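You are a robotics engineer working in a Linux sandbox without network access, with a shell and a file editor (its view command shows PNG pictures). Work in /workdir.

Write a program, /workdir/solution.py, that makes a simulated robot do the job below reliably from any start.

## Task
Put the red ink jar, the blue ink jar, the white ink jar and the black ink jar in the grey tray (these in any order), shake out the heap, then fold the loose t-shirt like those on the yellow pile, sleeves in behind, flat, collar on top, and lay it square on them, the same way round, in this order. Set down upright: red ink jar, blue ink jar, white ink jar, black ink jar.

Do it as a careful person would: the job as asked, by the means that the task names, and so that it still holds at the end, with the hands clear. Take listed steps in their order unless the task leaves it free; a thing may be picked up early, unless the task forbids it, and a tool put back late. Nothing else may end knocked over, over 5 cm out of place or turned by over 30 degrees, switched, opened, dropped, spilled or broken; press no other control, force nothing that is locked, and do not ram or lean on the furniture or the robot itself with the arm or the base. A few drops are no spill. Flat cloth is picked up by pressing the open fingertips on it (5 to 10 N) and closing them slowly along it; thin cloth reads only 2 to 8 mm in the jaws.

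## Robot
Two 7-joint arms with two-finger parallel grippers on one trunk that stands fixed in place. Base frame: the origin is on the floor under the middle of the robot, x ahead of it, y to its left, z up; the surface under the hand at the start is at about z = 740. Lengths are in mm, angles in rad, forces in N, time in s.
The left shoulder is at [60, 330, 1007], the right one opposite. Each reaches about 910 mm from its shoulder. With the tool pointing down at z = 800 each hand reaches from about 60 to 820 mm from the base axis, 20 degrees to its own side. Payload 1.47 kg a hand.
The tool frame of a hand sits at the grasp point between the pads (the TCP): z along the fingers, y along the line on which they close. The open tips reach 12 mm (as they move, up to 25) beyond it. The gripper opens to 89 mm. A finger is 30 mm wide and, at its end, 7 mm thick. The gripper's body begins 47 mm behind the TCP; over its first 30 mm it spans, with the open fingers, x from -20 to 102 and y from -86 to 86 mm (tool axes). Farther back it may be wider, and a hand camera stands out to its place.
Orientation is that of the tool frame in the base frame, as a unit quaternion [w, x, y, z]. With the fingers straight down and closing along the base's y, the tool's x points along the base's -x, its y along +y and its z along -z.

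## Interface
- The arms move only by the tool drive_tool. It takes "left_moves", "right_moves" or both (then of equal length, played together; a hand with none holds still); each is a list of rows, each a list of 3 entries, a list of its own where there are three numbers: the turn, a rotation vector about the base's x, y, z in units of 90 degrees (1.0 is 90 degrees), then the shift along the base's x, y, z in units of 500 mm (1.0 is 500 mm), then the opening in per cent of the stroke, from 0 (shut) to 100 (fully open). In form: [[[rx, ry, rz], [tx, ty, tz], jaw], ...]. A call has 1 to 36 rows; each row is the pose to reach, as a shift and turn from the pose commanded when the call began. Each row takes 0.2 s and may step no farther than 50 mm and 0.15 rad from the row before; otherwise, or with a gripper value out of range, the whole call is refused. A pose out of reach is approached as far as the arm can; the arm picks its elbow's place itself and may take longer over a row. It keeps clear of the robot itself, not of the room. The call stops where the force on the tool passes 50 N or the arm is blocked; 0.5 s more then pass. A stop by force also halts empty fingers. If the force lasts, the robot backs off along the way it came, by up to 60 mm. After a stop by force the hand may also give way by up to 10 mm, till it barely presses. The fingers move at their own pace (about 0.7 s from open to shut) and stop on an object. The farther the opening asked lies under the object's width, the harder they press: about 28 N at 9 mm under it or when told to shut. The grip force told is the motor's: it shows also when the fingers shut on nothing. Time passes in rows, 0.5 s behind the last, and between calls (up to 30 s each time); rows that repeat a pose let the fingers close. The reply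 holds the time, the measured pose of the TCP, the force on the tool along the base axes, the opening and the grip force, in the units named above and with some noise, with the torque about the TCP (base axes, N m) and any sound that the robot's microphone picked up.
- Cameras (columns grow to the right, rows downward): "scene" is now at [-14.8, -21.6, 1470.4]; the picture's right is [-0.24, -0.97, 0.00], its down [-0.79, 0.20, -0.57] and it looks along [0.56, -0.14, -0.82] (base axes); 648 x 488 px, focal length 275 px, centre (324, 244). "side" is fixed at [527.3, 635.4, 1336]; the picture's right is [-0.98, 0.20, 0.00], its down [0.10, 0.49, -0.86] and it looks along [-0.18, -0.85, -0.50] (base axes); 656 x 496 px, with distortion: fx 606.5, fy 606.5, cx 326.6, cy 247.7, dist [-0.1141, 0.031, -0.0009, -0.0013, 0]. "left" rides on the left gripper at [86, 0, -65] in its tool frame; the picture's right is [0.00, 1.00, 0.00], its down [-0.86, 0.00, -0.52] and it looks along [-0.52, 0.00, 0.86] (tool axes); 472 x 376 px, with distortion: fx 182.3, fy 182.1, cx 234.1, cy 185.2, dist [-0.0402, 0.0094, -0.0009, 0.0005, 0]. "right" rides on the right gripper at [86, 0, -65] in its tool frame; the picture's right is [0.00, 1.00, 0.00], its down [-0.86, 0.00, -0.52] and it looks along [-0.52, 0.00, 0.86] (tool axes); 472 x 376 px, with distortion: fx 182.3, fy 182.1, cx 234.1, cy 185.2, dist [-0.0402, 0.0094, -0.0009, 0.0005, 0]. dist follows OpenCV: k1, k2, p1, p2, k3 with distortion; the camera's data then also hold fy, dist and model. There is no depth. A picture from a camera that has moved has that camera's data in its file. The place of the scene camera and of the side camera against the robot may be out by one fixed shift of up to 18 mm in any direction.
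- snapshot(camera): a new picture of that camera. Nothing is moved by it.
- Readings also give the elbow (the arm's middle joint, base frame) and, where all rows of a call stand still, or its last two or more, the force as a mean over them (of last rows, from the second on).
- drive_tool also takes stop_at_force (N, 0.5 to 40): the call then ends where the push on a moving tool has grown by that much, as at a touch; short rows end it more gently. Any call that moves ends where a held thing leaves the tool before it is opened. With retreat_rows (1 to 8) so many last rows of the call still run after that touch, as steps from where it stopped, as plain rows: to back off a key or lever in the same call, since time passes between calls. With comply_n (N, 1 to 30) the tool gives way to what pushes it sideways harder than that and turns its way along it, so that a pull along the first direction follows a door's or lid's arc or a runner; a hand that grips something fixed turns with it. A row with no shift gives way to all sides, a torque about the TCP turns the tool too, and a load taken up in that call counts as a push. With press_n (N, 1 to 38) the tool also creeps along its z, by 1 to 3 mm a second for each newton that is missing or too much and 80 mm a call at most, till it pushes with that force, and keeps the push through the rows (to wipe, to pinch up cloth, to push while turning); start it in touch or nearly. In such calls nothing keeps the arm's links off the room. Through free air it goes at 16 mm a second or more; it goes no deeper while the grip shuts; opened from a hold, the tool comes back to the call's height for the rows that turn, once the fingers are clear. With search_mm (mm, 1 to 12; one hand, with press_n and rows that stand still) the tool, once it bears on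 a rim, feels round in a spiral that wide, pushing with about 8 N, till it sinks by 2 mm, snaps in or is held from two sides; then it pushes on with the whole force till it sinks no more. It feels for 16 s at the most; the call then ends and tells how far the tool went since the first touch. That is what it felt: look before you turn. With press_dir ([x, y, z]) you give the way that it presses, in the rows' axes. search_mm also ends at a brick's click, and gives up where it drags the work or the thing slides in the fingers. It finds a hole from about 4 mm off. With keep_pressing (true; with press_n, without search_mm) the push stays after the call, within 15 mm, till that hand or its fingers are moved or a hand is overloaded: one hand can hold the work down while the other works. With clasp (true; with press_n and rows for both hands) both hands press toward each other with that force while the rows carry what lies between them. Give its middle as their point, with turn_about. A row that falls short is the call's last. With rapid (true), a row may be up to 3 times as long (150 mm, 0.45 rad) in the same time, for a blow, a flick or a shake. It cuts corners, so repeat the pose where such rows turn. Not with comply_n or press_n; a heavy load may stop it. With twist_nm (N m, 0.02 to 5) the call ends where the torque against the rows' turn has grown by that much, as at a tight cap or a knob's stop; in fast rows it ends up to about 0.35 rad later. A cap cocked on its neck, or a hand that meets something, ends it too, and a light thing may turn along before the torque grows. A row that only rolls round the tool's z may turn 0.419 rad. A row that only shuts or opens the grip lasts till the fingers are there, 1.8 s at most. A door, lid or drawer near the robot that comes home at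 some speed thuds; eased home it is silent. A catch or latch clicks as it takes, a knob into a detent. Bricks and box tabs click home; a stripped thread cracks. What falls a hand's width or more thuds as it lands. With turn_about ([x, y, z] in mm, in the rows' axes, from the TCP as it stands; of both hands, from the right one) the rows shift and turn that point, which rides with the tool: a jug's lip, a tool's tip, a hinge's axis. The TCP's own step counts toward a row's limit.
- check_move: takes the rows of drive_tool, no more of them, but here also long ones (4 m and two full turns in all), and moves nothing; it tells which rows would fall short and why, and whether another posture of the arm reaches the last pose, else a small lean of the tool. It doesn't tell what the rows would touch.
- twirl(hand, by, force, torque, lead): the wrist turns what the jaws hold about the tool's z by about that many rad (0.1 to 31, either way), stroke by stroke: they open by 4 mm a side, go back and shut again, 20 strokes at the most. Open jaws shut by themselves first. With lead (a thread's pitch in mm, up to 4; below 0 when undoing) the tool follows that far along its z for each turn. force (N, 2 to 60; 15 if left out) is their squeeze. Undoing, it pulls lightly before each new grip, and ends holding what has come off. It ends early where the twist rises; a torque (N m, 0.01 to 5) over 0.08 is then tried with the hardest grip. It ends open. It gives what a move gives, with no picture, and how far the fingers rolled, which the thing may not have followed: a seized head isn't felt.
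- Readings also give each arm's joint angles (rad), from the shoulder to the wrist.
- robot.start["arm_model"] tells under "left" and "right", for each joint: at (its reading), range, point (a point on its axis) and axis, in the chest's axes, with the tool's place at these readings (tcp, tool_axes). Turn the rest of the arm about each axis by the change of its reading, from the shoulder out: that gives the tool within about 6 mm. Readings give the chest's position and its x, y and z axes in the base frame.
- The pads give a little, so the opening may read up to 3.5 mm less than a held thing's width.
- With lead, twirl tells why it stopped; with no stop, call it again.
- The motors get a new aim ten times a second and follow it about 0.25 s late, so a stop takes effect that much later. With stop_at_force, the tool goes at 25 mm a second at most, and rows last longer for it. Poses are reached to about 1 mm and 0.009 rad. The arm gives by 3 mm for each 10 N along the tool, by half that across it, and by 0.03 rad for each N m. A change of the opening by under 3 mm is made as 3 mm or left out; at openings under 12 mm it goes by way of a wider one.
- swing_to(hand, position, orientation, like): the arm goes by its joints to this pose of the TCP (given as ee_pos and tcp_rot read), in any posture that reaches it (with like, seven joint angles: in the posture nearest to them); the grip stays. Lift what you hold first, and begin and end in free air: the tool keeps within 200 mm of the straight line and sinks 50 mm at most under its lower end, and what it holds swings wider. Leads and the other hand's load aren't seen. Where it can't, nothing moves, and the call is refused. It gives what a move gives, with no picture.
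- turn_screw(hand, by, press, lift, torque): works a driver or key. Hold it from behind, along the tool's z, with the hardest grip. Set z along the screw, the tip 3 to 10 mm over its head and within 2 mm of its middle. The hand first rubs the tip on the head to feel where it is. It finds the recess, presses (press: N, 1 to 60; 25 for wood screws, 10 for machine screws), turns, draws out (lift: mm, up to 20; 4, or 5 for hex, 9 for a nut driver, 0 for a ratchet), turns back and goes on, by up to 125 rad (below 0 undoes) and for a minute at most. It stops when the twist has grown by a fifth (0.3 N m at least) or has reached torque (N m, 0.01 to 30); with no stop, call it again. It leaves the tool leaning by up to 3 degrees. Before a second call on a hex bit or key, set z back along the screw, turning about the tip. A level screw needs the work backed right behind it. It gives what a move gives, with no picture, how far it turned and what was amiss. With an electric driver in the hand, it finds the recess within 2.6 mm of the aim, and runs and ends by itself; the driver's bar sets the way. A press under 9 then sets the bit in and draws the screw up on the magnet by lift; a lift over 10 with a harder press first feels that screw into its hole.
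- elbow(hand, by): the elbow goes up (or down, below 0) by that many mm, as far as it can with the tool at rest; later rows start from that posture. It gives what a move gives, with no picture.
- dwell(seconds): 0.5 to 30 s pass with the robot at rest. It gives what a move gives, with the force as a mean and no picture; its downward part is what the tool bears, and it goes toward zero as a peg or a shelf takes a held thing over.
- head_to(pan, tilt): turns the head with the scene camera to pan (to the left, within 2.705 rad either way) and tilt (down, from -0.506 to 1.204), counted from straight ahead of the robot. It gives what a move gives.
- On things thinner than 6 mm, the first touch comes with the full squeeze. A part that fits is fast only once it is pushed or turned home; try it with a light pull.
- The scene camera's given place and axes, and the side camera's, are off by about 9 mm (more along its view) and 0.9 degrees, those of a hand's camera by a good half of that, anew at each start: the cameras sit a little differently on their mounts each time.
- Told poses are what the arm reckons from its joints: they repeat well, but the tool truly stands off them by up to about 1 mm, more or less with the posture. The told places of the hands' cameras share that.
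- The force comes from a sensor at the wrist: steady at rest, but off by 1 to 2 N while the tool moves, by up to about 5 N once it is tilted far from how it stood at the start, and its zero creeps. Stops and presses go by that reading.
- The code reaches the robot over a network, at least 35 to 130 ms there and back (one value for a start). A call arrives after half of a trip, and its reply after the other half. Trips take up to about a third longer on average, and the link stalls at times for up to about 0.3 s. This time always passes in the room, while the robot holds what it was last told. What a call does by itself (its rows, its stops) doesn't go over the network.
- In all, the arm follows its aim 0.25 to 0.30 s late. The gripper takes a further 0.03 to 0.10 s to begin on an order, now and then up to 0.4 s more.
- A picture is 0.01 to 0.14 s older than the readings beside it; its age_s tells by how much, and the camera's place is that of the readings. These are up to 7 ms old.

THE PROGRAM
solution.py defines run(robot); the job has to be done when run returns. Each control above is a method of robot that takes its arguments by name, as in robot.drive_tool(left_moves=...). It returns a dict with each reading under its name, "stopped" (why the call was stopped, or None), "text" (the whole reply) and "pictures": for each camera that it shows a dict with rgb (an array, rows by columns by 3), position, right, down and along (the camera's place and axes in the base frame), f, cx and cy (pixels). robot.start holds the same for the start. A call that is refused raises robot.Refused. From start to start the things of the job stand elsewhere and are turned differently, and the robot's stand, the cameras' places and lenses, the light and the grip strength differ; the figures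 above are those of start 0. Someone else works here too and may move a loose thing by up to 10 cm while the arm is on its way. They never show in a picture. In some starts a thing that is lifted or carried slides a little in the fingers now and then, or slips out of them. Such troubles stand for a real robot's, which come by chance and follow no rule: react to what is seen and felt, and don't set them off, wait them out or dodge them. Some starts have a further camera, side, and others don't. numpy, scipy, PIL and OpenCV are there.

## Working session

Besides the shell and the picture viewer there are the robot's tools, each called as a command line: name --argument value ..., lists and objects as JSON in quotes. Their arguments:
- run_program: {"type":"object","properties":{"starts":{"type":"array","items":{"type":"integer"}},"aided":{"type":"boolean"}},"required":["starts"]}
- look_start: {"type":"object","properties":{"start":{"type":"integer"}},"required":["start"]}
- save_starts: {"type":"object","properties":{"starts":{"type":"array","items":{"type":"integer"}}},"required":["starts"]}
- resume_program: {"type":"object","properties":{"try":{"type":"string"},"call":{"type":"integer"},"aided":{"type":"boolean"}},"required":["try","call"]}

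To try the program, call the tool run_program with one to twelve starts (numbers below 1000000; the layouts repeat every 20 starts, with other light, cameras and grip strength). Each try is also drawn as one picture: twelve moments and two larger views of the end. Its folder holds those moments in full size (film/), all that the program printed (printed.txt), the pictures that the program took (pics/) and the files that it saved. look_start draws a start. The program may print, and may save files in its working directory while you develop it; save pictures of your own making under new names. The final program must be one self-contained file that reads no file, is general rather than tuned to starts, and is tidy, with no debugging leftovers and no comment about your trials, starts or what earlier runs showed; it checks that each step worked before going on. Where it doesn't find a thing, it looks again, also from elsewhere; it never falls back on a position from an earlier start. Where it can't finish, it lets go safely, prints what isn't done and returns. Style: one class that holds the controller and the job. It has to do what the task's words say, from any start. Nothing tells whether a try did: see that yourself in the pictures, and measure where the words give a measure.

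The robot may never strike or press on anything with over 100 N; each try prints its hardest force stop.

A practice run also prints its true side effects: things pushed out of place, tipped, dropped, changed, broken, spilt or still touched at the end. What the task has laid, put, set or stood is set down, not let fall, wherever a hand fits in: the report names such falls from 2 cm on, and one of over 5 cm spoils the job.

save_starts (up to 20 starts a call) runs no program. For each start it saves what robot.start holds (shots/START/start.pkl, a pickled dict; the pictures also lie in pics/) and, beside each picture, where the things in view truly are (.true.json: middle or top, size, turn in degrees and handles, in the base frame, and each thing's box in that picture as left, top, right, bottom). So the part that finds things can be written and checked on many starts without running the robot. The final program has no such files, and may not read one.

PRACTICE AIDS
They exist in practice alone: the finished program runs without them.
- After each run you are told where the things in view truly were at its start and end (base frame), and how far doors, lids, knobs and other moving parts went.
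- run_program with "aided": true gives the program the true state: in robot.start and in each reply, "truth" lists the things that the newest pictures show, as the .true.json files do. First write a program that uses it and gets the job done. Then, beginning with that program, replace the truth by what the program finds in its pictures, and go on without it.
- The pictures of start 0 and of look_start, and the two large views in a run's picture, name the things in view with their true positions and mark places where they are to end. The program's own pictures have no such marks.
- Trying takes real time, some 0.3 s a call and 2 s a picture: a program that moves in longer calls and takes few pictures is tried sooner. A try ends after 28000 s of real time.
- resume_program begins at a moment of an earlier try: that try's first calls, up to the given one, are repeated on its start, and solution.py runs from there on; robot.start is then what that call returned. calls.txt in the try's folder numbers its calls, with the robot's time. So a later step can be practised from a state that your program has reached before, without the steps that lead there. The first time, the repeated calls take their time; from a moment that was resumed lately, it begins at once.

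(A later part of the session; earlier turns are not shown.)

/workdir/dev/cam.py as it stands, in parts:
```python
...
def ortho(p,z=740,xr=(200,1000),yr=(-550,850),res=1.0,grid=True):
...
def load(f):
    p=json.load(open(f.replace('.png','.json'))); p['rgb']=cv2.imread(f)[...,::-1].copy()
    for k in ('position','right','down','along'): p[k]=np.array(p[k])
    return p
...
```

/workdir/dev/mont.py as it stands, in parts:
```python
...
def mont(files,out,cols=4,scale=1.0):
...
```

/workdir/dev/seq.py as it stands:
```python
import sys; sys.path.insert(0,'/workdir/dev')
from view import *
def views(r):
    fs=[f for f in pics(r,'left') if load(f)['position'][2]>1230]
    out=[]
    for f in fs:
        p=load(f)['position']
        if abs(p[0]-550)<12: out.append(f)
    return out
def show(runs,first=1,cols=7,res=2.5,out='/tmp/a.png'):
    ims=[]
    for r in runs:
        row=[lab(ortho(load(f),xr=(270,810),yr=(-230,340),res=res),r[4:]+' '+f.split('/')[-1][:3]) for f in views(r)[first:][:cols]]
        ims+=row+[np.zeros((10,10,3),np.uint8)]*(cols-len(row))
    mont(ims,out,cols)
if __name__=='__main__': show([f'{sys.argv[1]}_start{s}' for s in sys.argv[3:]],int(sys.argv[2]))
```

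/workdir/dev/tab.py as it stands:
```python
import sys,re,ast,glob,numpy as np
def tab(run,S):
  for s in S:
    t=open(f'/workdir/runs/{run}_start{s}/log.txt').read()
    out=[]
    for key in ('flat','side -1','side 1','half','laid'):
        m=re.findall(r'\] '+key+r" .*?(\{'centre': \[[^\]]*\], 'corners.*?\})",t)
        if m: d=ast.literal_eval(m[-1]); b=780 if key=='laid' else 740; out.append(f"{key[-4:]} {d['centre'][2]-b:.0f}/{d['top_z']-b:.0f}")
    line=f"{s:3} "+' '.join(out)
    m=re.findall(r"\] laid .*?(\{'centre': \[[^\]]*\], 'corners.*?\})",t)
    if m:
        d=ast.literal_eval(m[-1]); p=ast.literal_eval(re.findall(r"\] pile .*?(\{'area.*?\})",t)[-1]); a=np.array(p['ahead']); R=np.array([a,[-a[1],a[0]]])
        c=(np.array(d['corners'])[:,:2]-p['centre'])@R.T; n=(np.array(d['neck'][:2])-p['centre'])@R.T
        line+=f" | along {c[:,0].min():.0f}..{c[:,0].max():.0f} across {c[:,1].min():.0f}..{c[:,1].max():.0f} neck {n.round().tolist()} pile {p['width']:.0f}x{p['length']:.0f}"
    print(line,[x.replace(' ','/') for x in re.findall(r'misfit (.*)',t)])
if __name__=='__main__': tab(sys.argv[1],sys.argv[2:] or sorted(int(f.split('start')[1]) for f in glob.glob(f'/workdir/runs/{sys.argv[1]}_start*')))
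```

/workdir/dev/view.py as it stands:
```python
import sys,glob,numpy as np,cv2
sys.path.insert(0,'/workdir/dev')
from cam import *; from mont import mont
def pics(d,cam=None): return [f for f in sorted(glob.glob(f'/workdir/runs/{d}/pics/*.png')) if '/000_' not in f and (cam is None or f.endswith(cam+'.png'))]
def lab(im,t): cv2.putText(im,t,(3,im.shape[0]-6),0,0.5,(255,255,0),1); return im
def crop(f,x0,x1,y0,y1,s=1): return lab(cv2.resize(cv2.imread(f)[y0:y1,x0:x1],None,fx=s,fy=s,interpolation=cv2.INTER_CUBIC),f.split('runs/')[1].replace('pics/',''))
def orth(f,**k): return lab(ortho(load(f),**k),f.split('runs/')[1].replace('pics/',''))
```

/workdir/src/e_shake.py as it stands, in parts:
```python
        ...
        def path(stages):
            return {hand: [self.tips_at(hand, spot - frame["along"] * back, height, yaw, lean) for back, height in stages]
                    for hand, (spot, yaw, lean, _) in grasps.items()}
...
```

run_program --starts '[20,29,24,22,34,27,23,36,31,30,25,38]' --aided true

```text
start 20: the program ran to its end; ended at 403 s after 261 calls; force stops 0; side effects: none; picture: runs/013_start20/film.png
truly, at the start (base frame, mm): red ink jar middle [425.0, -236.0, 774.0], turned -179.0 degrees; jar tray top [556.0, -274.0, 753.0], turned -89.0 degrees; blue ink jar middle [426.0, -316.0, 774.0], turned -139.0 degrees; white ink jar middle [353.0, -237.0, 774.0], turned -99.0 degrees; black ink jar middle [354.0, -317.0, 774.0], turned -59.0 degrees; yellow t-shirt middle [539.0, 93.0, 772.0], its own corners (two of the hem, then the upper outer ends) [[460.0, 89.0, 741.0], [532.0, 97.0, 741.0], [588.0, -5.0, 741.0], [484.0, 170.0, 741.0]], the middle of its top edge [623.0, 71.0, 745.0], 21% lying open; jar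 board middle [476.0, -275.0, 744.0], turned -89.0 degrees; grey tray middle [556.0, -274.0, 761.0], turned -89.0 degrees
truly, at the end (base frame, mm): red ink jar middle [591.0, -236.0, 778.0], turned -179.0 degrees; jar tray top [556.0, -274.0, 753.0], turned -89.0 degrees; blue ink jar middle [592.0, -307.0, 778.0], turned -139.0 degrees; white ink jar middle [522.0, -239.0, 778.0], turned -100.0 degrees; black ink jar middle [523.0, -307.0, 778.0], turned -59.0 degrees; yellow t-shirt middle [511.0, 424.0, 798.0], its own corners (two of the hem, then the upper outer ends) [[571.0, 491.0, 791.0], [572.0, 420.0, 796.0], [542.0, 439.0, 797.0], [473.0, 448.0, 802.0]], the middle of its top edge [626.0, 445.0, 775.0], 27% lying open; folded yellow t-shirt middle [505.0, 423.0, 771.0], turned -75.0 degrees; jar board middle [476.0, -275.0, 744.0], turned -89.0 degrees; grey tray middle [556.0, -274.0, 761.0], turned -89.0 degrees; folded yellow t-shirt middle [515.0, 436.0, 750.0], turned -78.0 degrees

start 29: the program ran to its end; ended at 444 s after 276 calls; force stops 0; side effects: none; picture: runs/013_start29/film.png
truly, at the start (base frame, mm): red ink jar middle [395.0, -291.0, 774.0], turned -174.0 degrees; jar tray top [528.0, -317.0, 753.0], turned -84.0 degrees; blue ink jar middle [403.0, -370.0, 774.0], turned -134.0 degrees; white ink jar middle [323.0, -298.0, 774.0], turned -94.0 degrees; black ink jar middle [332.0, -378.0, 774.0], turned -54.0 degrees; yellow t-shirt middle [483.0, 25.0, 772.0], its own corners (two of the hem, then the upper outer ends) [[562.0, 30.0, 741.0], [490.0, 21.0, 741.0], [434.0, 123.0, 741.0], [538.0, -52.0, 741.0]], the middle of its top edge [399.0, 47.0, 745.0], 20% lying open; jar board middle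 [449.0, -326.0, 744.0], turned -84.0 degrees; grey tray middle [528.0, -317.0, 761.0], turned -84.0 degrees
truly, at the end (base frame, mm): red ink jar middle [560.0, -279.0, 778.0], turned -174.0 degrees; jar tray top [529.0, -317.0, 753.0], turned -84.0 degrees; blue ink jar middle [566.0, -354.0, 778.0], turned -134.0 degrees; white ink jar middle [490.0, -288.0, 778.0], turned -94.0 degrees; black ink jar middle [498.0, -361.0, 778.0], turned -55.0 degrees; yellow t-shirt middle [442.0, 381.0, 796.0], its own corners (two of the hem, then the upper outer ends) [[510.0, 422.0, 789.0], [504.0, 352.0, 798.0], [502.0, 429.0, 803.0], [482.0, 382.0, 801.0]], the middle of its top edge [554.0, 388.0, 783.0], 27% lying open; folded yellow t-shirt middle [443.0, 375.0, 771.0], turned -87.0 degrees; folded yellow t-shirt middle [455.0, 382.0, 750.0], turned -89.0 degrees; grey tray middle [529.0, -317.0, 761.0], turned -84.0 degrees; jar board middle [449.0, -326.0, 744.0], turned -84.0 degrees; striped hand towel middle [773.0, 463.0, 757.0], its own corners [[722.0, 362.0, 743.0], [702.0, 505.0, 741.0], [814.0, 498.0, 791.0], [842.0, 423.0, 741.0]], 36% lying open

start 24: the program ran to its end; ended at 416 s after 259 calls; force stops 0; side effects: none; picture: runs/013_start24/film.png
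truly, at the start (base frame, mm): red ink jar middle [450.0, -224.0, 774.0], turned -156.0 degrees; jar tray top [585.0, -207.0, 753.0], turned -66.0 degrees; blue ink jar middle [483.0, -297.0, 774.0], turned -116.0 degrees; white ink jar middle [385.0, -254.0, 774.0], turned -76.0 degrees; black ink jar middle [418.0, -327.0, 774.0], turned -36.0 degrees; yellow t-shirt middle [533.0, 75.0, 772.0], its own corners (two of the hem, then the upper outer ends) [[612.0, 79.0, 741.0], [540.0, 71.0, 741.0], [484.0, 173.0, 741.0], [588.0, -2.0, 741.0]], the middle of its top edge [449.0, 97.0, 745.0], 20% lying open; grey tray middle [585.0, -207.0, 761.0], turned -66.0 degrees; jar board middle [512.0, -240.0, 744.0], turned -66.0 degrees
truly, at the end (base frame, mm): red ink jar middle [601.0, -157.0, 778.0], turned -155.0 degrees; jar tray top [585.0, -207.0, 753.0], turned -66.0 degrees; blue ink jar middle [631.0, -221.0, 778.0], turned -116.0 degrees; white ink jar middle [538.0, -190.0, 778.0], turned -76.0 degrees; black ink jar middle [568.0, -251.0, 778.0], turned -36.0 degrees; yellow t-shirt middle [478.0, 431.0, 796.0], its own corners (two of the hem, then the upper outer ends) [[574.0, 463.0, 785.0], [547.0, 405.0, 788.0], [533.0, 459.0, 807.0], [456.0, 458.0, 795.0]], the middle of its top edge [582.0, 391.0, 783.0], 28% lying open; folded yellow t-shirt middle [494.0, 436.0, 771.0], turned -100.0 degrees; jar board middle [512.0, -240.0, 744.0], turned -66.0 degrees; folded yellow t-shirt middle [504.0, 433.0, 750.0], turned -103.0 degrees; grey tray middle [585.0, -207.0, 761.0], turned -66.0 degrees

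start 22: the program ran to its end; ended at 388 s after 247 calls; force stops 0; side effects: none; picture: runs/013_start22/film.png
truly, at the start (base frame, mm): red ink jar middle [446.0, -232.0, 774.0], turned -178.0 degrees; jar tray top [577.0, -268.0, 753.0], turned -88.0 degrees; blue ink jar middle [448.0, -312.0, 774.0], turned -138.0 degrees; white ink jar middle [374.0, -234.0, 774.0], turned -98.0 degrees; black ink jar middle [376.0, -314.0, 774.0], turned -58.0 degrees; yellow t-shirt middle [539.0, 93.0, 772.0], its own corners (two of the hem, then the upper outer ends) [[460.0, 89.0, 741.0], [532.0, 97.0, 741.0], [588.0, -5.0, 741.0], [484.0, 170.0, 741.0]], the middle of its top edge [623.0, 71.0, 745.0], 21% lying open; grey tray middle [577.0, -268.0, 761.0], turned -88.0 degrees; jar board middle [497.0, -270.0, 744.0], turned -88.0 degrees
truly, at the end (base frame, mm): red ink jar middle [612.0, -231.0, 778.0], turned -178.0 degrees; jar tray top [577.0, -268.0, 753.0], turned -88.0 degrees; blue ink jar middle [613.0, -300.0, 778.0], turned -138.0 degrees; white ink jar middle [541.0, -234.0, 778.0], turned -98.0 degrees; black ink jar middle [543.0, -303.0, 778.0], turned -59.0 degrees; yellow t-shirt middle [511.0, 408.0, 795.0], its own corners (two of the hem, then the upper outer ends) [[590.0, 437.0, 788.0], [571.0, 381.0, 794.0], [550.0, 442.0, 806.0], [559.0, 408.0, 787.0]], the middle of its top edge [632.0, 392.0, 778.0], 29% lying open; folded yellow t-shirt middle [511.0, 402.0, 771.0], turned -92.0 degrees; jar board middle [497.0, -270.0, 744.0], turned -88.0 degrees; folded yellow t-shirt middle [521.0, 403.0, 750.0], turned -95.0 degrees; grey tray middle [577.0, -268.0, 761.0], turned -88.0 degrees

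start 34: the program ran to its end; ended at 477 s after 297 calls; force stops 0; side effects: none; picture: runs/013_start34/film.png
truly, at the start (base frame, mm): red ink jar middle [446.0, -252.0, 774.0], turned -178.0 degrees; jar tray top [578.0, -287.0, 753.0], turned -88.0 degrees; blue ink jar middle [449.0, -332.0, 774.0], turned -138.0 degrees; white ink jar middle [374.0, -254.0, 774.0], turned -98.0 degrees; black ink jar middle [377.0, -334.0, 774.0], turned -58.0 degrees; yellow t-shirt middle [533.0, 75.0, 772.0], its own corners (two of the hem, then the upper outer ends) [[612.0, 80.0, 741.0], [540.0, 71.0, 741.0], [484.0, 173.0, 741.0], [588.0, -2.0, 741.0]], the middle of its top edge [449.0, 97.0, 745.0], 20% lying open; jar board middle [498.0, -290.0, 744.0], turned -88.0 degrees; grey tray middle [578.0, -287.0, 761.0], turned -88.0 degrees
truly, at the end (base frame, mm): red ink jar middle [612.0, -251.0, 778.0], turned -178.0 degrees; jar tray top [578.0, -287.0, 753.0], turned -88.0 degrees; blue ink jar middle [615.0, -321.0, 778.0], turned -138.0 degrees; white ink jar middle [543.0, -254.0, 778.0], turned -98.0 degrees; black ink jar middle [545.0, -324.0, 778.0], turned -58.0 degrees; yellow t-shirt middle [500.0, 415.0, 796.0], its own corners (two of the hem, then the upper outer ends) [[557.0, 468.0, 794.0], [567.0, 399.0, 789.0], [565.0, 427.0, 784.0], [515.0, 424.0, 799.0]], the middle of its top edge [612.0, 449.0, 775.0], 29% lying open; folded yellow t-shirt middle [496.0, 413.0, 771.0], turned -79.0 degrees; jar board middle [498.0, -290.0, 744.0], turned -88.0 degrees; folded yellow t-shirt middle [507.0, 425.0, 750.0], turned -81.0 degrees; grey tray middle [578.0, -287.0, 761.0], turned -88.0 degrees

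start 27: the program ran to its end; ended at 430 s after 259 calls; force stops 0; side effects: none; picture: runs/013_start27/film.png
truly, at the start (base frame, mm): red ink jar middle [437.0, -247.0, 774.0], turned -178.0 degrees; jar tray top [569.0, -283.0, 753.0], turned -88.0 degrees; blue ink jar middle [440.0, -327.0, 774.0], turned -138.0 degrees; white ink jar middle [365.0, -250.0, 774.0], turned -98.0 degrees; black ink jar middle [368.0, -329.0, 774.0], turned -58.0 degrees; yellow t-shirt middle [533.0, 75.0, 772.0], its own corners (two of the hem, then the upper outer ends) [[612.0, 79.0, 741.0], [540.0, 71.0, 741.0], [484.0, 173.0, 741.0], [588.0, -2.0, 741.0]], the middle of its top edge [449.0, 97.0, 745.0], 20% lying open; jar board middle [489.0, -285.0, 744.0], turned -88.0 degrees; grey tray middle [569.0, -283.0, 761.0], turned -88.0 degrees
truly, at the end (base frame, mm): red ink jar middle [602.0, -245.0, 778.0], turned -178.0 degrees; jar tray top [569.0, -283.0, 753.0], turned -88.0 degrees; blue ink jar middle [605.0, -315.0, 778.0], turned -138.0 degrees; white ink jar middle [533.0, -251.0, 778.0], turned -98.0 degrees; black ink jar middle [536.0, -320.0, 778.0], turned -58.0 degrees; yellow t-shirt middle [490.0, 426.0, 795.0], its own corners (two of the hem, then the upper outer ends) [[559.0, 481.0, 799.0], [573.0, 426.0, 789.0], [515.0, 475.0, 805.0], [489.0, 420.0, 786.0]], the middle of its top edge [600.0, 454.0, 783.0], 27% lying open; folded yellow t-shirt middle [491.0, 431.0, 771.0], turned -73.0 degrees; jar board middle [489.0, -285.0, 744.0], turned -88.0 degrees; grey tray middle [569.0, -283.0, 761.0], turned -88.0 degrees; folded yellow t-shirt middle [500.0, 443.0, 750.0], turned -76.0 degrees

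start 23: the program ran to its end; ended at 386 s after 247 calls; force stops 0; side effects: none; picture: runs/013_start23/film.png
truly, at the start (base frame, mm): red ink jar middle [442.0, -215.0, 774.0], turned 174.0 degrees; jar tray top [568.0, -267.0, 753.0], turned -96.0 degrees; blue ink jar middle [434.0, -294.0, 774.0], turned -146.0 degrees; white ink jar middle [371.0, -207.0, 774.0], turned -106.0 degrees; black ink jar middle [363.0, -287.0, 774.0], turned -66.0 degrees; yellow t-shirt middle [539.0, 93.0, 772.0], its own corners (two of the hem, then the upper outer ends) [[460.0, 89.0, 741.0], [532.0, 97.0, 741.0], [588.0, -5.0, 741.0], [484.0, 170.0, 741.0]], the middle of its top edge [623.0, 71.0, 745.0], 21% lying open; jar board middle [488.0, -259.0, 744.0], turned -96.0 degrees; grey tray middle [568.0, -267.0, 761.0], turned -96.0 degrees
truly, at the end (base frame, mm): red ink jar middle [606.0, -237.0, 778.0], turned 175.0 degrees; jar tray top [568.0, -267.0, 753.0], turned -96.0 degrees; blue ink jar middle [596.0, -308.0, 778.0], turned -147.0 degrees; white ink jar middle [538.0, -231.0, 778.0], turned -106.0 degrees; black ink jar middle [526.0, -298.0, 778.0], turned -66.0 degrees; yellow t-shirt middle [488.0, 421.0, 797.0], its own corners (two of the hem, then the upper outer ends) [[544.0, 474.0, 788.0], [556.0, 405.0, 786.0], [516.0, 391.0, 806.0], [488.0, 472.0, 804.0]], the middle of its top edge [599.0, 451.0, 781.0], 28% lying open; folded yellow t-shirt middle [486.0, 421.0, 771.0], turned -78.0 degrees; jar board middle [488.0, -259.0, 744.0], turned -96.0 degrees; grey tray middle [568.0, -267.0, 761.0], turned -96.0 degrees; folded yellow t-shirt middle [497.0, 434.0, 750.0], turned -81.0 degrees

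start 36: the program ran to its end; ended at 405 s after 261 calls; force stops 0; side effects: none; picture: runs/013_start36/film.png
truly, at the start (base frame, mm): red ink jar middle [450.0, -195.0, 774.0], turned -177.0 degrees; jar tray top [582.0, -228.0, 753.0], turned -87.0 degrees; blue ink jar middle [454.0, -275.0, 774.0], turned -137.0 degrees; white ink jar middle [378.0, -199.0, 774.0], turned -97.0 degrees; black ink jar middle [382.0, -279.0, 774.0], turned -57.0 degrees; yellow t-shirt middle [539.0, 93.0, 772.0], its own corners (two of the hem, then the upper outer ends) [[460.0, 89.0, 741.0], [532.0, 97.0, 741.0], [588.0, -5.0, 741.0], [484.0, 170.0, 741.0]], the middle of its top edge [623.0, 71.0, 745.0], 21% lying open; jar board middle [502.0, -232.0, 744.0], turned -87.0 degrees; grey tray middle [582.0, -228.0, 761.0], turned -87.0 degrees
truly, at the end (base frame, mm): red ink jar middle [613.0, -189.0, 778.0], turned -177.0 degrees; jar tray top [582.0, -228.0, 753.0], turned -87.0 degrees; blue ink jar middle [618.0, -259.0, 778.0], turned -137.0 degrees; white ink jar middle [543.0, -193.0, 778.0], turned -97.0 degrees; black ink jar middle [546.0, -264.0, 778.0], turned -57.0 degrees; yellow t-shirt middle [501.0, 413.0, 796.0], its own corners (two of the hem, then the upper outer ends) [[565.0, 449.0, 789.0], [562.0, 386.0, 793.0], [545.0, 413.0, 800.0], [553.0, 424.0, 789.0]], the middle of its top edge [614.0, 423.0, 779.0], 28% lying open; folded yellow t-shirt middle [498.0, 411.0, 771.0], turned -82.0 degrees; jar board middle [502.0, -232.0, 744.0], turned -87.0 degrees; folded yellow t-shirt middle [510.0, 421.0, 750.0], turned -84.0 degrees; grey tray middle [582.0, -228.0, 761.0], turned -87.0 degrees

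start 31: the program ran to its end; ended at 469 s after 284 calls; force stops 0; side effects: none; picture: runs/013_start31/film.png
truly, at the start (base frame, mm): red ink jar middle [442.0, -226.0, 774.0], turned -176.0 degrees; jar tray top [575.0, -258.0, 753.0], turned -86.0 degrees; blue ink jar middle [447.0, -306.0, 774.0], turned -136.0 degrees; white ink jar middle [370.0, -231.0, 774.0], turned -96.0 degrees; black ink jar middle [375.0, -311.0, 774.0], turned -56.0 degrees; yellow t-shirt middle [533.0, 75.0, 772.0], its own corners (two of the hem, then the upper outer ends) [[612.0, 80.0, 741.0], [540.0, 71.0, 741.0], [484.0, 173.0, 741.0], [588.0, -2.0, 741.0]], the middle of its top edge [449.0, 97.0, 745.0], 20% lying open; jar board middle [495.0, -263.0, 744.0], turned -86.0 degrees; grey tray middle [575.0, -258.0, 761.0], turned -86.0 degrees
truly, at the end (base frame, mm): red ink jar middle [608.0, -220.0, 778.0], turned -177.0 degrees; jar tray top [575.0, -258.0, 753.0], turned -86.0 degrees; blue ink jar middle [612.0, -289.0, 778.0], turned -140.0 degrees; white ink jar middle [538.0, -227.0, 778.0], turned -97.0 degrees; black ink jar middle [544.0, -297.0, 778.0], turned -56.0 degrees; yellow t-shirt middle [494.0, 438.0, 795.0], its own corners (two of the hem, then the upper outer ends) [[568.0, 466.0, 788.0], [538.0, 384.0, 792.0], [566.0, 461.0, 799.0], [527.0, 439.0, 793.0]], the middle of its top edge [610.0, 431.0, 773.0], 29% lying open; folded yellow t-shirt middle [489.0, 438.0, 771.0], turned -94.0 degrees; jar board middle [495.0, -263.0, 744.0], turned -86.0 degrees; grey tray middle [575.0, -258.0, 761.0], turned -86.0 degrees; folded yellow t-shirt middle [499.0, 437.0, 750.0], turned -96.0 degrees

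start 30: the program ran to its end; ended at 407 s after 247 calls; force stops 0; side effects: none; picture: runs/013_start30/film.png
truly, at the start (base frame, mm): red ink jar middle [446.0, -243.0, 774.0], turned -169.0 degrees; jar tray top [581.0, -257.0, 753.0], turned -79.0 degrees; blue ink jar middle [461.0, -321.0, 774.0], turned -129.0 degrees; white ink jar middle [375.0, -257.0, 774.0], turned -89.0 degrees; black ink jar middle [391.0, -335.0, 774.0], turned -49.0 degrees; yellow t-shirt middle [539.0, 93.0, 772.0], its own corners (two of the hem, then the upper outer ends) [[460.0, 89.0, 741.0], [532.0, 97.0, 741.0], [588.0, -5.0, 741.0], [484.0, 170.0, 741.0]], the middle of its top edge [623.0, 71.0, 745.0], 21% lying open; jar board middle [503.0, -273.0, 744.0], turned -79.0 degrees; grey tray middle [581.0, -257.0, 761.0], turned -79.0 degrees
truly, at the end (base frame, mm): red ink jar middle [610.0, -217.0, 778.0], turned -169.0 degrees; jar tray top [581.0, -257.0, 753.0], turned -79.0 degrees; blue ink jar middle [624.0, -284.0, 778.0], turned -129.0 degrees; white ink jar middle [541.0, -229.0, 778.0], turned -89.0 degrees; black ink jar middle [554.0, -299.0, 778.0], turned -49.0 degrees; yellow t-shirt middle [507.0, 421.0, 795.0], its own corners (two of the hem, then the upper outer ends) [[584.0, 461.0, 791.0], [585.0, 399.0, 795.0], [540.0, 473.0, 808.0], [521.0, 443.0, 787.0]], the middle of its top edge [622.0, 440.0, 780.0], 28% lying open; folded yellow t-shirt middle [509.0, 416.0, 771.0], turned -83.0 degrees; jar board middle [503.0, -273.0, 744.0], turned -79.0 degrees; folded yellow t-shirt middle [521.0, 425.0, 750.0], turned -86.0 degrees; grey tray middle [581.0, -257.0, 761.0], turned -79.0 degrees

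start 25: the program ran to its end; ended at 498 s after 314 calls; force stops 0; side effects: none; picture: runs/013_start25/film.png
truly, at the start (base frame, mm): red ink jar middle [446.0, -219.0, 774.0], turned 177.0 degrees; jar tray top [573.0, -266.0, 753.0], turned -93.0 degrees; blue ink jar middle [441.0, -298.0, 774.0], turned -143.0 degrees; white ink jar middle [374.0, -214.0, 774.0], turned -103.0 degrees; black ink jar middle [369.0, -294.0, 774.0], turned -63.0 degrees; yellow t-shirt middle [539.0, 93.0, 772.0], its own corners (two of the hem, then the upper outer ends) [[460.0, 89.0, 741.0], [532.0, 97.0, 741.0], [588.0, -5.0, 741.0], [484.0, 170.0, 741.0]], the middle of its top edge [623.0, 71.0, 745.0], 21% lying open; jar board middle [493.0, -261.0, 744.0], turned -93.0 degrees; grey tray middle [573.0, -266.0, 761.0], turned -93.0 degrees
truly, at the end (base frame, mm): red ink jar middle [610.0, -233.0, 778.0], turned 177.0 degrees; jar tray top [573.0, -266.0, 753.0], turned -93.0 degrees; blue ink jar middle [607.0, -302.0, 778.0], turned -143.0 degrees; white ink jar middle [541.0, -231.0, 778.0], turned -103.0 degrees; black ink jar middle [537.0, -298.0, 778.0], turned -63.0 degrees; yellow t-shirt middle [502.0, 430.0, 796.0], its own corners (two of the hem, then the upper outer ends) [[576.0, 464.0, 783.0], [527.0, 382.0, 791.0], [568.0, 468.0, 799.0], [549.0, 420.0, 791.0]], the middle of its top edge [627.0, 416.0, 773.0], 30% lying open; folded yellow t-shirt middle [503.0, 423.0, 771.0], turned -95.0 degrees; jar board middle [493.0, -261.0, 744.0], turned -93.0 degrees; grey tray middle [573.0, -266.0, 761.0], turned -93.0 degrees; folded yellow t-shirt middle [513.0, 421.0, 750.0], turned -97.0 degrees

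start 38: the program ran to its end; ended at 386 s after 247 calls; force stops 0; side effects: none; picture: runs/013_start38/film.png
truly, at the start (base frame, mm): red ink jar middle [429.0, -246.0, 774.0], turned 179.0 degrees; jar tray top [558.0, -289.0, 753.0], turned -91.0 degrees; blue ink jar middle [427.0, -326.0, 774.0], turned -141.0 degrees; white ink jar middle [357.0, -244.0, 774.0], turned -101.0 degrees; black ink jar middle [355.0, -324.0, 774.0], turned -61.0 degrees; yellow t-shirt middle [539.0, 93.0, 772.0], its own corners (two of the hem, then the upper outer ends) [[460.0, 89.0, 741.0], [532.0, 97.0, 741.0], [588.0, -5.0, 741.0], [484.0, 170.0, 741.0]], the middle of its top edge [623.0, 71.0, 745.0], 21% lying open; jar board middle [478.0, -287.0, 744.0], turned -91.0 degrees; grey tray middle [558.0, -289.0, 761.0], turned -91.0 degrees
truly, at the end (base frame, mm): red ink jar middle [596.0, -255.0, 778.0], turned 178.0 degrees; jar tray top [558.0, -289.0, 753.0], turned -91.0 degrees; blue ink jar middle [591.0, -323.0, 778.0], turned -142.0 degrees; white ink jar middle [524.0, -256.0, 778.0], turned -101.0 degrees; black ink jar middle [522.0, -325.0, 778.0], turned -62.0 degrees; yellow t-shirt middle [494.0, 401.0, 795.0], its own corners (two of the hem, then the upper outer ends) [[589.0, 429.0, 788.0], [571.0, 358.0, 794.0], [559.0, 400.0, 787.0], [446.0, 467.0, 798.0]], the middle of its top edge [612.0, 372.0, 783.0], 28% lying open; folded yellow t-shirt middle [504.0, 405.0, 771.0], turned -101.0 degrees; jar board middle [478.0, -287.0, 744.0], turned -91.0 degrees; folded yellow t-shirt middle [514.0, 403.0, 750.0], turned -103.0 degrees; grey tray middle [558.0, -289.0, 761.0], turned -91.0 degrees
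```

```bash
cd /workdir; sed -i 's/\\] laid \.\*?/\\] laid .*?/' dev/tab.py; python dev/tab.py 013; for s in 20 29 24 22 34 27 23 36 31 30 25 38; do echo -n "$s: "; grep -E "sleeves |DONE|HARD" runs/013_start$s/log.txt | sed -E 's/.*sleeves ([0-9]) \[([^]]*)\].*top_z.: ([0-9]+).*/(\1: \2 z\3)/; s/.*(DONE.*|HARD.{30}).*/\1/' | tr '\n' ' '; echo; done; python - <<'E'
import sys; sys.path.insert(0,'dev')
from seq import *
ims=[]
for s in (20,22,23,30,38,24):
    r=f'013_start{s}'; v=views(r); row=[lab(ortho(load(f),xr=(290,830),yr=(-230,340),res=2.2),r[4:]+' '+f.split('/')[-1][:3]) for f in v[-7:]]
    ims+=row+[np.zeros((10,10,3),np.uint8)]*(7-len(row))
mont(ims,'/tmp/a.png',7)
E
```

```text
 20 flat 4/23 e -1 6/30 de 1 9/41 half 16/48 laid 18/45 | along -96..115 across -93..98 neck [118.0, -12.0] pile 177x211 ['9/177/214/0.81/-34/-8/-46/1', '7/188/218/1.11/-35/-5/-46/1']
 22 flat 5/27 e -1 6/32 de 1 9/38 half 14/38 laid 15/38 | along -101..114 across -93..114 neck [121.0, -6.0] pile 175x209 ['3/172/222/1.22/-25/3/-45/0', '7/189/228/0.13/-29/-6/-45/0']
 23 flat 5/32 e -1 6/39 de 1 8/40 half 15/42 laid 17/39 | along -103..115 across -90..89 neck [118.0, 5.0] pile 177x212 ['6/173/226/1.01/-29/1/-46/1', '6/190/226/1.14/-34/2/-46/1']
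 24 flat 4/30 e -1 6/30 de 1 8/35 half 16/53 laid 16/40 | along -115..96 across -109..79 neck [95.0, -30.0] pile 178x212 ['5/175/219/0.9/-30/-6/-45/1', '5/189/220/1.07/-32/-10/-45/1']
 25 flat 5/23 e -1 7/34 de 1 9/33 half 14/41 laid 16/40 | along -104..121 across -74..108 neck [126.0, 2.0] pile 177x210 ['5/176/228/0.98/-21/10/-46/1', '6/189/233/1.11/-25/4/-46/1']
 27 flat 5/27 e -1 6/26 de 1 8/38 half 15/51 laid 15/36 | along -101..113 across -97..75 neck [112.0, -13.0] pile 176x211 ['6/168/217/1.04/-29/2/-45/0', '4/178/224/1.14/-33/0/-45/1']
 29 flat 4/24 e -1 6/24 de 1 8/34 half 14/38 laid 16/39 | along -99..109 across -94..106 neck [112.0, 3.0] pile 178x212 ['5/169/225/1.09/-27/2/-45/1', '8/190/219/1.12/-34/-5/-45/0']
 30 flat 5/34 e -1 6/30 de 1 8/36 half 14/39 laid 15/36 | along -102..119 across -85..103 neck [113.0, 5.0] pile 176x211 ['7/175/222/1.01/-23/3/-46/1', '4/189/222/1.15/-28/-1/-45/1']
 31 flat 4/29 e -1 6/28 de 1 8/36 half 13/37 laid 15/37 | along -100..116 across -98..93 neck [120.0, -3.0] pile 176x211 ['4/166/226/1.01/-23/1/-46/1', '8/189/221/1.14/-29/-2/-46/1']
 34 flat 6/31 e -1 7/35 de 1 10/41 half 16/50 laid 16/43 | along -100..124 across -98..90 neck [123.0, 10.0] pile 178x213 ['3/177/222/0.67/-27/-1/-46/1', '11/192/228/1.09/-28/4/-45/1']
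 36 flat 4/26 e -1 6/36 de 1 8/43 half 13/39 laid 16/42 | along -106..123 across -85..89 neck [116.0, -5.0] pile 176x212 ['7/169/230/1.01/-17/3/-46/1', '7/181/229/1.11/-26/0/-46/1']
 38 flat 4/30 e -1 6/39 de 1 8/45 half 15/53 laid 15/39 | along -104..98 across -118..93 neck [114.0, -14.0] pile 176x211 ['4/171/222/0.94/-30/-8/-45/1', '7/195/216/1.15/-35/-9/-45/1']
20: (0: 192. 212. z773) [238.7 w990]     pinch<free_sleeves ok | L [358, 191, 778, 270, 0, 0] F[-0.5, 0.2, 0.3] o40.0 g0.1 E[91, 306, 1302] | R [359, -79, 778, 90, 0, 0] F[0.4, 0.2, -0.2] o38.0 g0.1 E[140, -291, 1291]   [240.5 w1022]     pinch<free_sleeves ok | L [379, 191, 767, 270, 0, 0] F[-1.3, -0.5, 4.9] o2.5 g27.7 E[122, 311, 1297] | R [379, -78, 767, 90, 0, 0] F[-1.6, 0.1, 6.5] o3.2 g27.6 E[163, -288, 1283]   [248.3 w1146]     let_go<free_sleeves ok | L [353, 191, 836, 270, 0, 0] F[0.0, 0.1, 0.0] o30.5 g0.0 E[21, 305, 1301] | R [354, -79, 835, 90, 0, 0] F[0.1, 0.2, -0.6] o30.0 g0.0 E[82, -299, 1302]   (1: 231. 214. z761) [263.5 w1181]     pinch<free_sleeves ok | L [367, 190, 778, 270, 0, 0] F[-0.4, 0.0, -0.1] o39.5 g0.0 E[99, 307, 1301] | R [368, -81, 778, 90, 0, 0] F[-0.1, 0.3, -0.3] o38.5 g0.0 E[143, -289, 1290]   [265.3 w1208]     pinch<free_sleeves ok | L [388, 190, 767, 270, 0, 0] F[-1.2, -0.8, 6.1] o2.5 g27.9 E[130, 312, 1296] | R [389, -80, 767, 90, 0, 0] F[-1.9, 0.2, 6.4] o2.8 g27.6 E[166, -286, 1282]   [272.4 w1305]     let_go<free_sleeves ok | L [362, 189, 836, 270, 0, 0] F[-0.2, 0.2, -0.1] o29.5 g0.0 E[32, 306, 1302] | R [362, -81, 835, 90, 0, 0] F[-0.2, 0.2, -0.5] o30.0 g0.0 E[88, -299, 1302]   (2: 244. 210. z763) DONE True 
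29: (0: 202. 209. z771) [278.6 w1479]     pinch<free_sleeves ok | L [370, 193, 778, 271, 0, 0] F[0.1, 0.6, 0.1] o39.7 g0.1 E[102, 308, 1301] | R [379, -117, 779, 91, 0, 0] F[-0.6, -0.2, 0.5] o39.9 g0.0 E[135, -298, 1293]   [280.4 w1505]     pinch<free_sleeves ok | L [391, 192, 767, 271, 0, 0] F[-0.9, -0.3, 5.1] o2.3 g22.5 E[132, 313, 1295] | R [400, -117, 767, 91, 0, 0] F[-1.4, 0.8, 4.5] o3.1 g22.4 E[161, -296, 1285]   [287.0 w1584]     let_go<free_sleeves ok | L [366, 192, 836, 271, 0, 0] F[0.0, 0.3, 0.0] o30.4 g0.1 E[35, 304, 1302] | R [375, -117, 836, 91, 0, 0] F[-0.3, -0.1, 0.0] o30.0 g0.0 E[79, -305, 1303]   (1: 238. 219. z765) [301.9 w1611]     pinch<free_sleeves ok | L [381, 186, 778, 272, 0, 0] F[0.3, 0.4, 0.2] o39.9 g0.1 E[113, 309, 1299] | R [389, -123, 778, 92, 0, 0] F[-0.3, 0.2, 0.4] o40.7 g0.0 E[140, -298, 1292]   [303.7 w1634]     pinch<free_sleeves ok | L [402, 186, 767, 272, 0, 0] F[-0.9, -0.2, 4.5] o2.3 g22.6 E[141, 313, 1293] | R [410, -122, 767, 92, 0, 0] F[-1.8, -0.2, 6.3] o2.7 g22.8 E[164, -296, 1284]   [309.4 w1714]     let_go<free_sleeves ok | L [376, 186, 836, 272, 0, 0] F[0.2, 0.7, 0.3] o29.6 g0.2 E[47, 305, 1303] | R [383, -124, 836, 92, 0, 0] F[-0.2, -0.4, 0.0] o30.0 g0.1 E[84, -305, 1303]   (2: 247. 222. z764) DONE True 
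24: (0: 190. 208. z773) [277.8 w1414]     pinch<free_sleeves ok | L [366, 234, 778, 271, 0, 0] F[0.0, 0.0, 0.3] o40.0 g0.0 E[87, 311, 1303] | R [368, -75, 777, 90, 0, 0] F[0.1, 0.1, -0.4] o39.6 g0.0 E[148, -289, 1289]   [279.6 w1440]     pinch<free_sleeves ok | L [386, 234, 767, 271, 0, 0] F[-1.6, 0.2, 6.3] o2.4 g28.3 E[117, 316, 1299] | R [390, -75, 766, 91, 0, 0] F[0.2, 0.7, 4.4] o3.2 g27.4 E[169, -286, 1280]   [285.7 w1515]     let_go<free_sleeves ok | L [361, 234, 835, 271, 0, 0] F[0.0, 0.1, 0.1] o30.4 g0.1 E[17, 305, 1300] | R [365, -76, 835, 90, 0, 0] F[0.5, 0.3, -0.6] o30.0 g0.0 E[93, -298, 1301]   (1: 236. 215. z770) DONE True 
22: (0: 196. 205. z776) [247.0 w1068]     pinch<free_sleeves ok | L [366, 205, 778, 271, 0, 0] F[0.1, -0.5, 0.3] o39.1 g0.1 E[93, 308, 1302] | R [368, -105, 778, 91, 0, 0] F[0.0, -0.3, 0.2] o39.5 g0.1 E[134, -296, 1293]   [249.0 w1105]     pinch<free_sleeves ok | L [387, 205, 767, 271, 0, 0] F[-1.5, -0.8, 6.0] o2.3 g27.7 E[125, 314, 1297] | R [388, -104, 767, 91, 0, 0] F[-1.3, -0.4, 5.6] o2.7 g28.2 E[158, -295, 1286]   [255.8 w1208]     let_go<free_sleeves ok | L [362, 205, 836, 271, 0, 0] F[-0.1, -0.5, -0.1] o30.4 g0.0 E[25, 304, 1301] | R [363, -106, 836, 91, 0, 0] F[-0.4, -0.4, 0.0] o29.6 g0.1 E[75, -303, 1303]   (1: 245. 212. z767) DONE True 
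34: (0: 192. 216. z772) [276.2 w1401]     pinch<free_sleeves ok | L [368, 211, 778, 270, 0, 0] F[0.1, 0.2, -0.4] o39.6 g0.0 E[94, 309, 1302] | R [378, -117, 779, 90, 0, 0] F[0.7, -0.4, -0.7] o40.0 g0.1 E[135, -298, 1293]   [278.0 w1428]     pinch<free_sleeves ok | L [388, 211, 767, 270, 0, 0] F[-1.3, -0.5, 5.8] o2.0 g27.7 E[124, 314, 1297] | R [399, -118, 768, 90, 0, 0] F[-1.3, -0.5, 7.2] o2.9 g28.2 E[159, -296, 1286]   [285.1 w1519]     let_go<free_sleeves ok | L [363, 211, 835, 270, 0, 0] F[-0.2, 0.2, -0.4] o29.9 g0.1 E[25, 304, 1301] | R [373, -118, 836, 90, 0, 0] F[0.0, -0.2, 0.1] o29.9 g0.1 E[78, -305, 1303]   (1: 202. 218. z768) [297.9 w1540]     pinch<free_sleeves ok | L [382, 209, 778, 271, 0, 0] F[-0.1, -0.3, -0.1] o40.0 g0.1 E[108, 311, 1300] | R [382, -120, 779, 91, 0, 0] F[0.8, -0.1, -0.3] o38.5 g0.0 E[137, -298, 1293]   [299.7 w1562]     pinch<free_sleeves ok | L [404, 209, 767, 270, 0, 0] F[-1.0, 0.1, 7.2] o2.4 g27.4 E[136, 315, 1295] | R [404, -120, 767, 91, 0, 0] F[-1.3, -0.1, 6.7] o2.4 g28.4 E[162, -296, 1285]   [306.8 w1657]     let_go<free_sleeves ok | L [377, 209, 836, 270, 0, 0] F[-0.1, 0.2, -0.4] o30.4 g0.2 E[42, 306, 1303] | R [378, -122, 836, 91, 0, 0] F[0.0, -0.2, 0.0] o30.4 g0.1 E[80, -304, 1303]   (2: 212. 215. z771) DONE True 
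27: (0: 203. 199. z771) [284.9 w1411]     pinch<free_sleeves ok | L [365, 206, 778, 270, 0, 0] F[0.1, -0.1, 0.3] o40.0 g0.0 E[92, 308, 1302] | R [369, -103, 778, 90, 0, 0] F[-0.1, 0.3, 0.0] o38.4 g0.0 E[135, -295, 1293]   [286.8 w1438]     pinch<free_sleeves ok | L [387, 207, 767, 270, 0, 0] F[-1.1, -0.6, 5.5] o2.5 g28.0 E[123, 314, 1297] | R [390, -102, 767, 90, 0, 0] F[-0.8, 0.9, 4.9] o2.8 g27.5 E[159, -294, 1285]   [293.1 w1513]     let_go<free_sleeves ok | L [361, 206, 836, 270, 0, 0] F[0.2, -0.2, 0.3] o30.5 g0.0 E[23, 304, 1301] | R [365, -104, 836, 90, 0, 0] F[0.0, 0.1, -0.3] o30.0 g0.0 E[77, -303, 1303]   (1: 227. 216. z767) DONE True 
23: (0: 186. 207. z772) [248.4 w1041]     pinch<free_sleeves ok | L [364, 225, 778, 271, 0, 0] F[0.0, -0.1, 0.5] o39.7 g0.1 E[86, 310, 1303] | R [371, -85, 777, 91, 0, 0] F[-0.3, -0.2, 0.5] o39.7 g0.1 E[145, -290, 1290]   [250.2 w1072]     pinch<free_sleeves ok | L [385, 225, 767, 271, 0, 0] F[-1.8, -0.6, 6.3] o2.3 g27.3 E[118, 315, 1299] | R [393, -84, 767, 91, 0, 0] F[-1.4, 0.0, 6.5] o2.7 g27.2 E[167, -287, 1281]   [255.8 w1169]     let_go<free_sleeves ok | L [359, 224, 836, 271, 0, 0] F[-0.1, -0.6, 0.2] o30.4 g0.1 E[16, 304, 1300] | R [367, -86, 835, 91, 0, 0] F[-0.1, -0.1, -0.3] o29.6 g0.0 E[88, -299, 1302]   (1: 196. 221. z772) DONE True 
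36: (0: 193. 208. z772) [245.2 w1033]     pinch<free_sleeves ok | L [366, 230, 778, 270, 0, 0] F[0.1, 0.1, 0.2] o39.7 g0.0 E[88, 311, 1303] | R [368, -79, 777, 90, 0, 0] F[0.4, -0.1, -0.3] o40.0 g0.0 E[146, -290, 1289]   [247.2 w1071]     pinch<free_sleeves ok | L [388, 230, 767, 270, 0, 0] F[-1.6, 1.0, 8.8] o2.3 g27.9 E[119, 316, 1298] | R [390, -79, 767, 90, 0, 0] F[-0.7, 0.5, 5.4] o2.3 g27.8 E[169, -287, 1281]   [252.8 w1165]     let_go<free_sleeves ok | L [361, 230, 835, 270, 0, 0] F[0.2, 0.3, -0.1] o29.6 g0.1 E[18, 305, 1301] | R [364, -79, 835, 90, 0, 0] F[0.2, 0.5, 0.0] o30.4 g0.0 E[90, -299, 1302]   (1: 249. 222. z766) [265.0 w1191]     pinch<free_sleeves ok | L [377, 233, 778, 270, 0, 0] F[0.2, -0.1, 0.0] o40.3 g0.0 E[97, 313, 1302] | R [377, -77, 778, 90, 0, 0] F[0.2, 0.5, -0.4] o39.7 g0.0 E[150, -286, 1287]   [266.7 w1217]     pinch<free_sleeves ok | L [398, 233, 767, 270, 0, 0] F[-0.7, -0.5, 5.1] o2.3 g27.9 E[127, 318, 1297] | R [399, -76, 766, 90, 0, 0] F[-0.9, 0.6, 6.0] o2.9 g27.9 E[174, -285, 1278]   [273.0 w1285]     let_go<free_sleeves ok | L [372, 233, 836, 270, 0, 0] F[0.2, 0.0, 0.1] o29.6 g0.0 E[30, 307, 1302] | R [373, -77, 835, 90, 0, 0] F[0.2, 0.4, -0.5] o29.6 g0.1 E[100, -297, 1300]   (2: 251. 223. z766) DONE True 
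31: (0: 196. 212. z773) [298.8 w1484]     pinch<free_sleeves ok | L [365, 234, 778, 270, 0, 0] F[0.2, 0.0, -1.0] o39.6 g0.0 E[86, 310, 1303] | R [371, -76, 778, 90, 0, 0] F[-0.3, 0.7, 0.3] o40.0 g0.0 E[148, -288, 1288]   [300.7 w1510]     pinch<free_sleeves ok | L [386, 234, 767, 270, 0, 0] F[-1.0, -0.3, 5.8] o2.4 g27.9 E[117, 316, 1299] | R [391, -75, 767, 90, 0, 0] F[-1.4, 0.7, 5.0] o2.4 g27.8 E[170, -285, 1280]   [308.0 w1598]     let_go<free_sleeves ok | L [360, 234, 835, 270, 0, 0] F[0.0, -0.1, -1.0] o30.4 g0.1 E[16, 305, 1300] | R [366, -76, 836, 90, 0, 0] F[-0.2, 0.6, 0.1] o29.6 g0.1 E[94, -298, 1301]   (1: 235. 217. z770) [322.4 w1622]     pinch<free_sleeves ok | L [376, 238, 777, 270, 0, 0] F[0.8, 0.1, -1.4] o40.0 g0.0 E[96, 313, 1302] | R [380, -71, 777, 90, 0, 0] F[-0.2, 0.3, 0.2] o39.6 g0.0 E[156, -286, 1285]   [324.2 w1651]     pinch<free_sleeves ok | L [397, 238, 766, 270, 0, 0] F[-0.9, -0.2, 4.6] o2.4 g28.4 E[126, 318, 1297] | R [400, -71, 767, 90, 0, 0] F[-2.3, 0.4, 6.2] o2.8 g28.1 E[176, -282, 1277]   [330.3 w1735]     let_go<free_sleeves ok | L [371, 238, 835, 270, 0, 0] F[0.5, 0.1, -1.1] o29.6 g0.0 E[28, 307, 1302] | R [375, -73, 836, 90, 0, 0] F[-0.4, 0.4, -0.2] o29.6 g0.0 E[103, -296, 1300]   (2: 245. 219. z769) DONE True 
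30: (0: 197. 203. z774) [258.8 w1188]     pinch<free_sleeves ok | L [368, 211, 778, 270, 0, 0] F[0.0, 0.2, -0.4] o40.0 g0.1 E[93, 309, 1302] | R [368, -99, 778, 90, 0, 0] F[0.1, 0.2, 0.5] o41.2 g0.1 E[136, -294, 1293]   [260.7 w1220]     pinch<free_sleeves ok | L [389, 211, 767, 270, 0, 0] F[-0.9, -0.6, 4.6] o2.3 g28.0 E[124, 314, 1297] | R [388, -98, 767, 90, 0, 0] F[-0.9, -0.4, 5.6] o3.2 g27.8 E[160, -292, 1285]   [267.2 w1297]     let_go<free_sleeves ok | L [364, 211, 835, 270, 0, 0] F[0.6, 0.2, -0.8] o30.4 g0.0 E[26, 304, 1302] | R [364, -99, 836, 90, 0, 0] F[-0.1, 0.0, 0.4] o29.9 g0.1 E[79, -303, 1303]   (1: 233. 215. z774) DONE True 
25: (0: 182. 213. z775) [345.4 w2209]     pinch<free_sleeves ok | L [363, 200, 776, 272, 0, 0] F[0.3, -0.4, 0.1] o39.5 g0.0 E[94, 308, 1302] | R [361, -69, 778, 92, 0, 0] F[0.0, 0.2, 0.0] o39.5 g0.1 E[146, -288, 1289]   [347.2 w2227]     pinch<free_sleeves ok | L [384, 201, 766, 272, 0, 0] F[-1.5, -0.7, 7.8] o3.1 g24.8 E[125, 313, 1297] | R [382, -68, 767, 92, 0, 0] F[-1.3, -0.2, 6.6] o2.9 g25.2 E[168, -284, 1280]   [354.4 w2323]     let_go<free_sleeves ok | L [358, 201, 834, 272, 0, 0] F[0.3, -0.5, 0.1] o30.4 g0.0 E[23, 302, 1301] | R [356, -69, 835, 92, 0, 0] F[-0.1, 0.2, -0.1] o29.9 g0.1 E[89, -297, 1301]   (1: 237. 215. z765) [367.9 w2342]     pinch<free_sleeves ok | L [370, 203, 777, 271, 0, 0] F[0.1, -0.5, 0.2] o39.5 g0.1 E[99, 309, 1301] | R [370, -67, 777, 91, 0, 0] F[0.0, 0.1, 0.1] o39.5 g0.0 E[151, -284, 1287]   [369.7 w2356]     pinch<free_sleeves ok | L [390, 204, 766, 271, 0, 0] F[-1.5, -1.2, 7.5] o3.6 g24.7 E[129, 314, 1296] | R [391, -65, 767, 92, 0, 0] F[-1.2, 0.6, 4.3] o2.9 g24.6 E[172, -280, 1278]   [376.9 w2470]     let_go<free_sleeves ok | L [364, 203, 835, 271, 0, 0] F[0.3, -0.7, -0.1] o29.6 g0.0 E[29, 306, 1302] |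 R [365, -67, 836, 91, 0, 0] F[-0.2, 0.0, 0.1] o29.9 g0.1 E[98, -296, 1300]   (2: 239. 218. z763) DONE True 
38: (0: 190. 197. z771) [247.2 w1036]     pinch<free_sleeves ok | L [370, 202, 777, 270, 0, 0] F[0.8, -0.2, 0.1] o40.3 g0.0 E[98, 309, 1301] | R [365, -107, 778, 90, 0, 0] F[-0.5, 0.0, -0.1] o40.3 g0.0 E[130, -296, 1294]   [249.0 w1070]     pinch<free_sleeves ok | L [390, 202, 767, 270, 0, 0] F[-0.5, -1.0, 7.4] o2.4 g24.9 E[129, 314, 1296] | R [385, -106, 767, 90, 0, 0] F[-1.5, 0.1, 6.3] o2.4 g24.9 E[154, -294, 1287]   [255.9 w1184]     let_go<free_sleeves ok | L [364, 203, 835, 270, 0, 0] F[0.9, -0.5, 0.1] o30.5 g0.1 E[31, 305, 1302] | R [360, -108, 836, 90, 0, 0] F[-0.6, 0.1, -0.3] o29.5 g0.1 E[71, -304, 1303]   (1: 242. 205. z770) DONE True 
```

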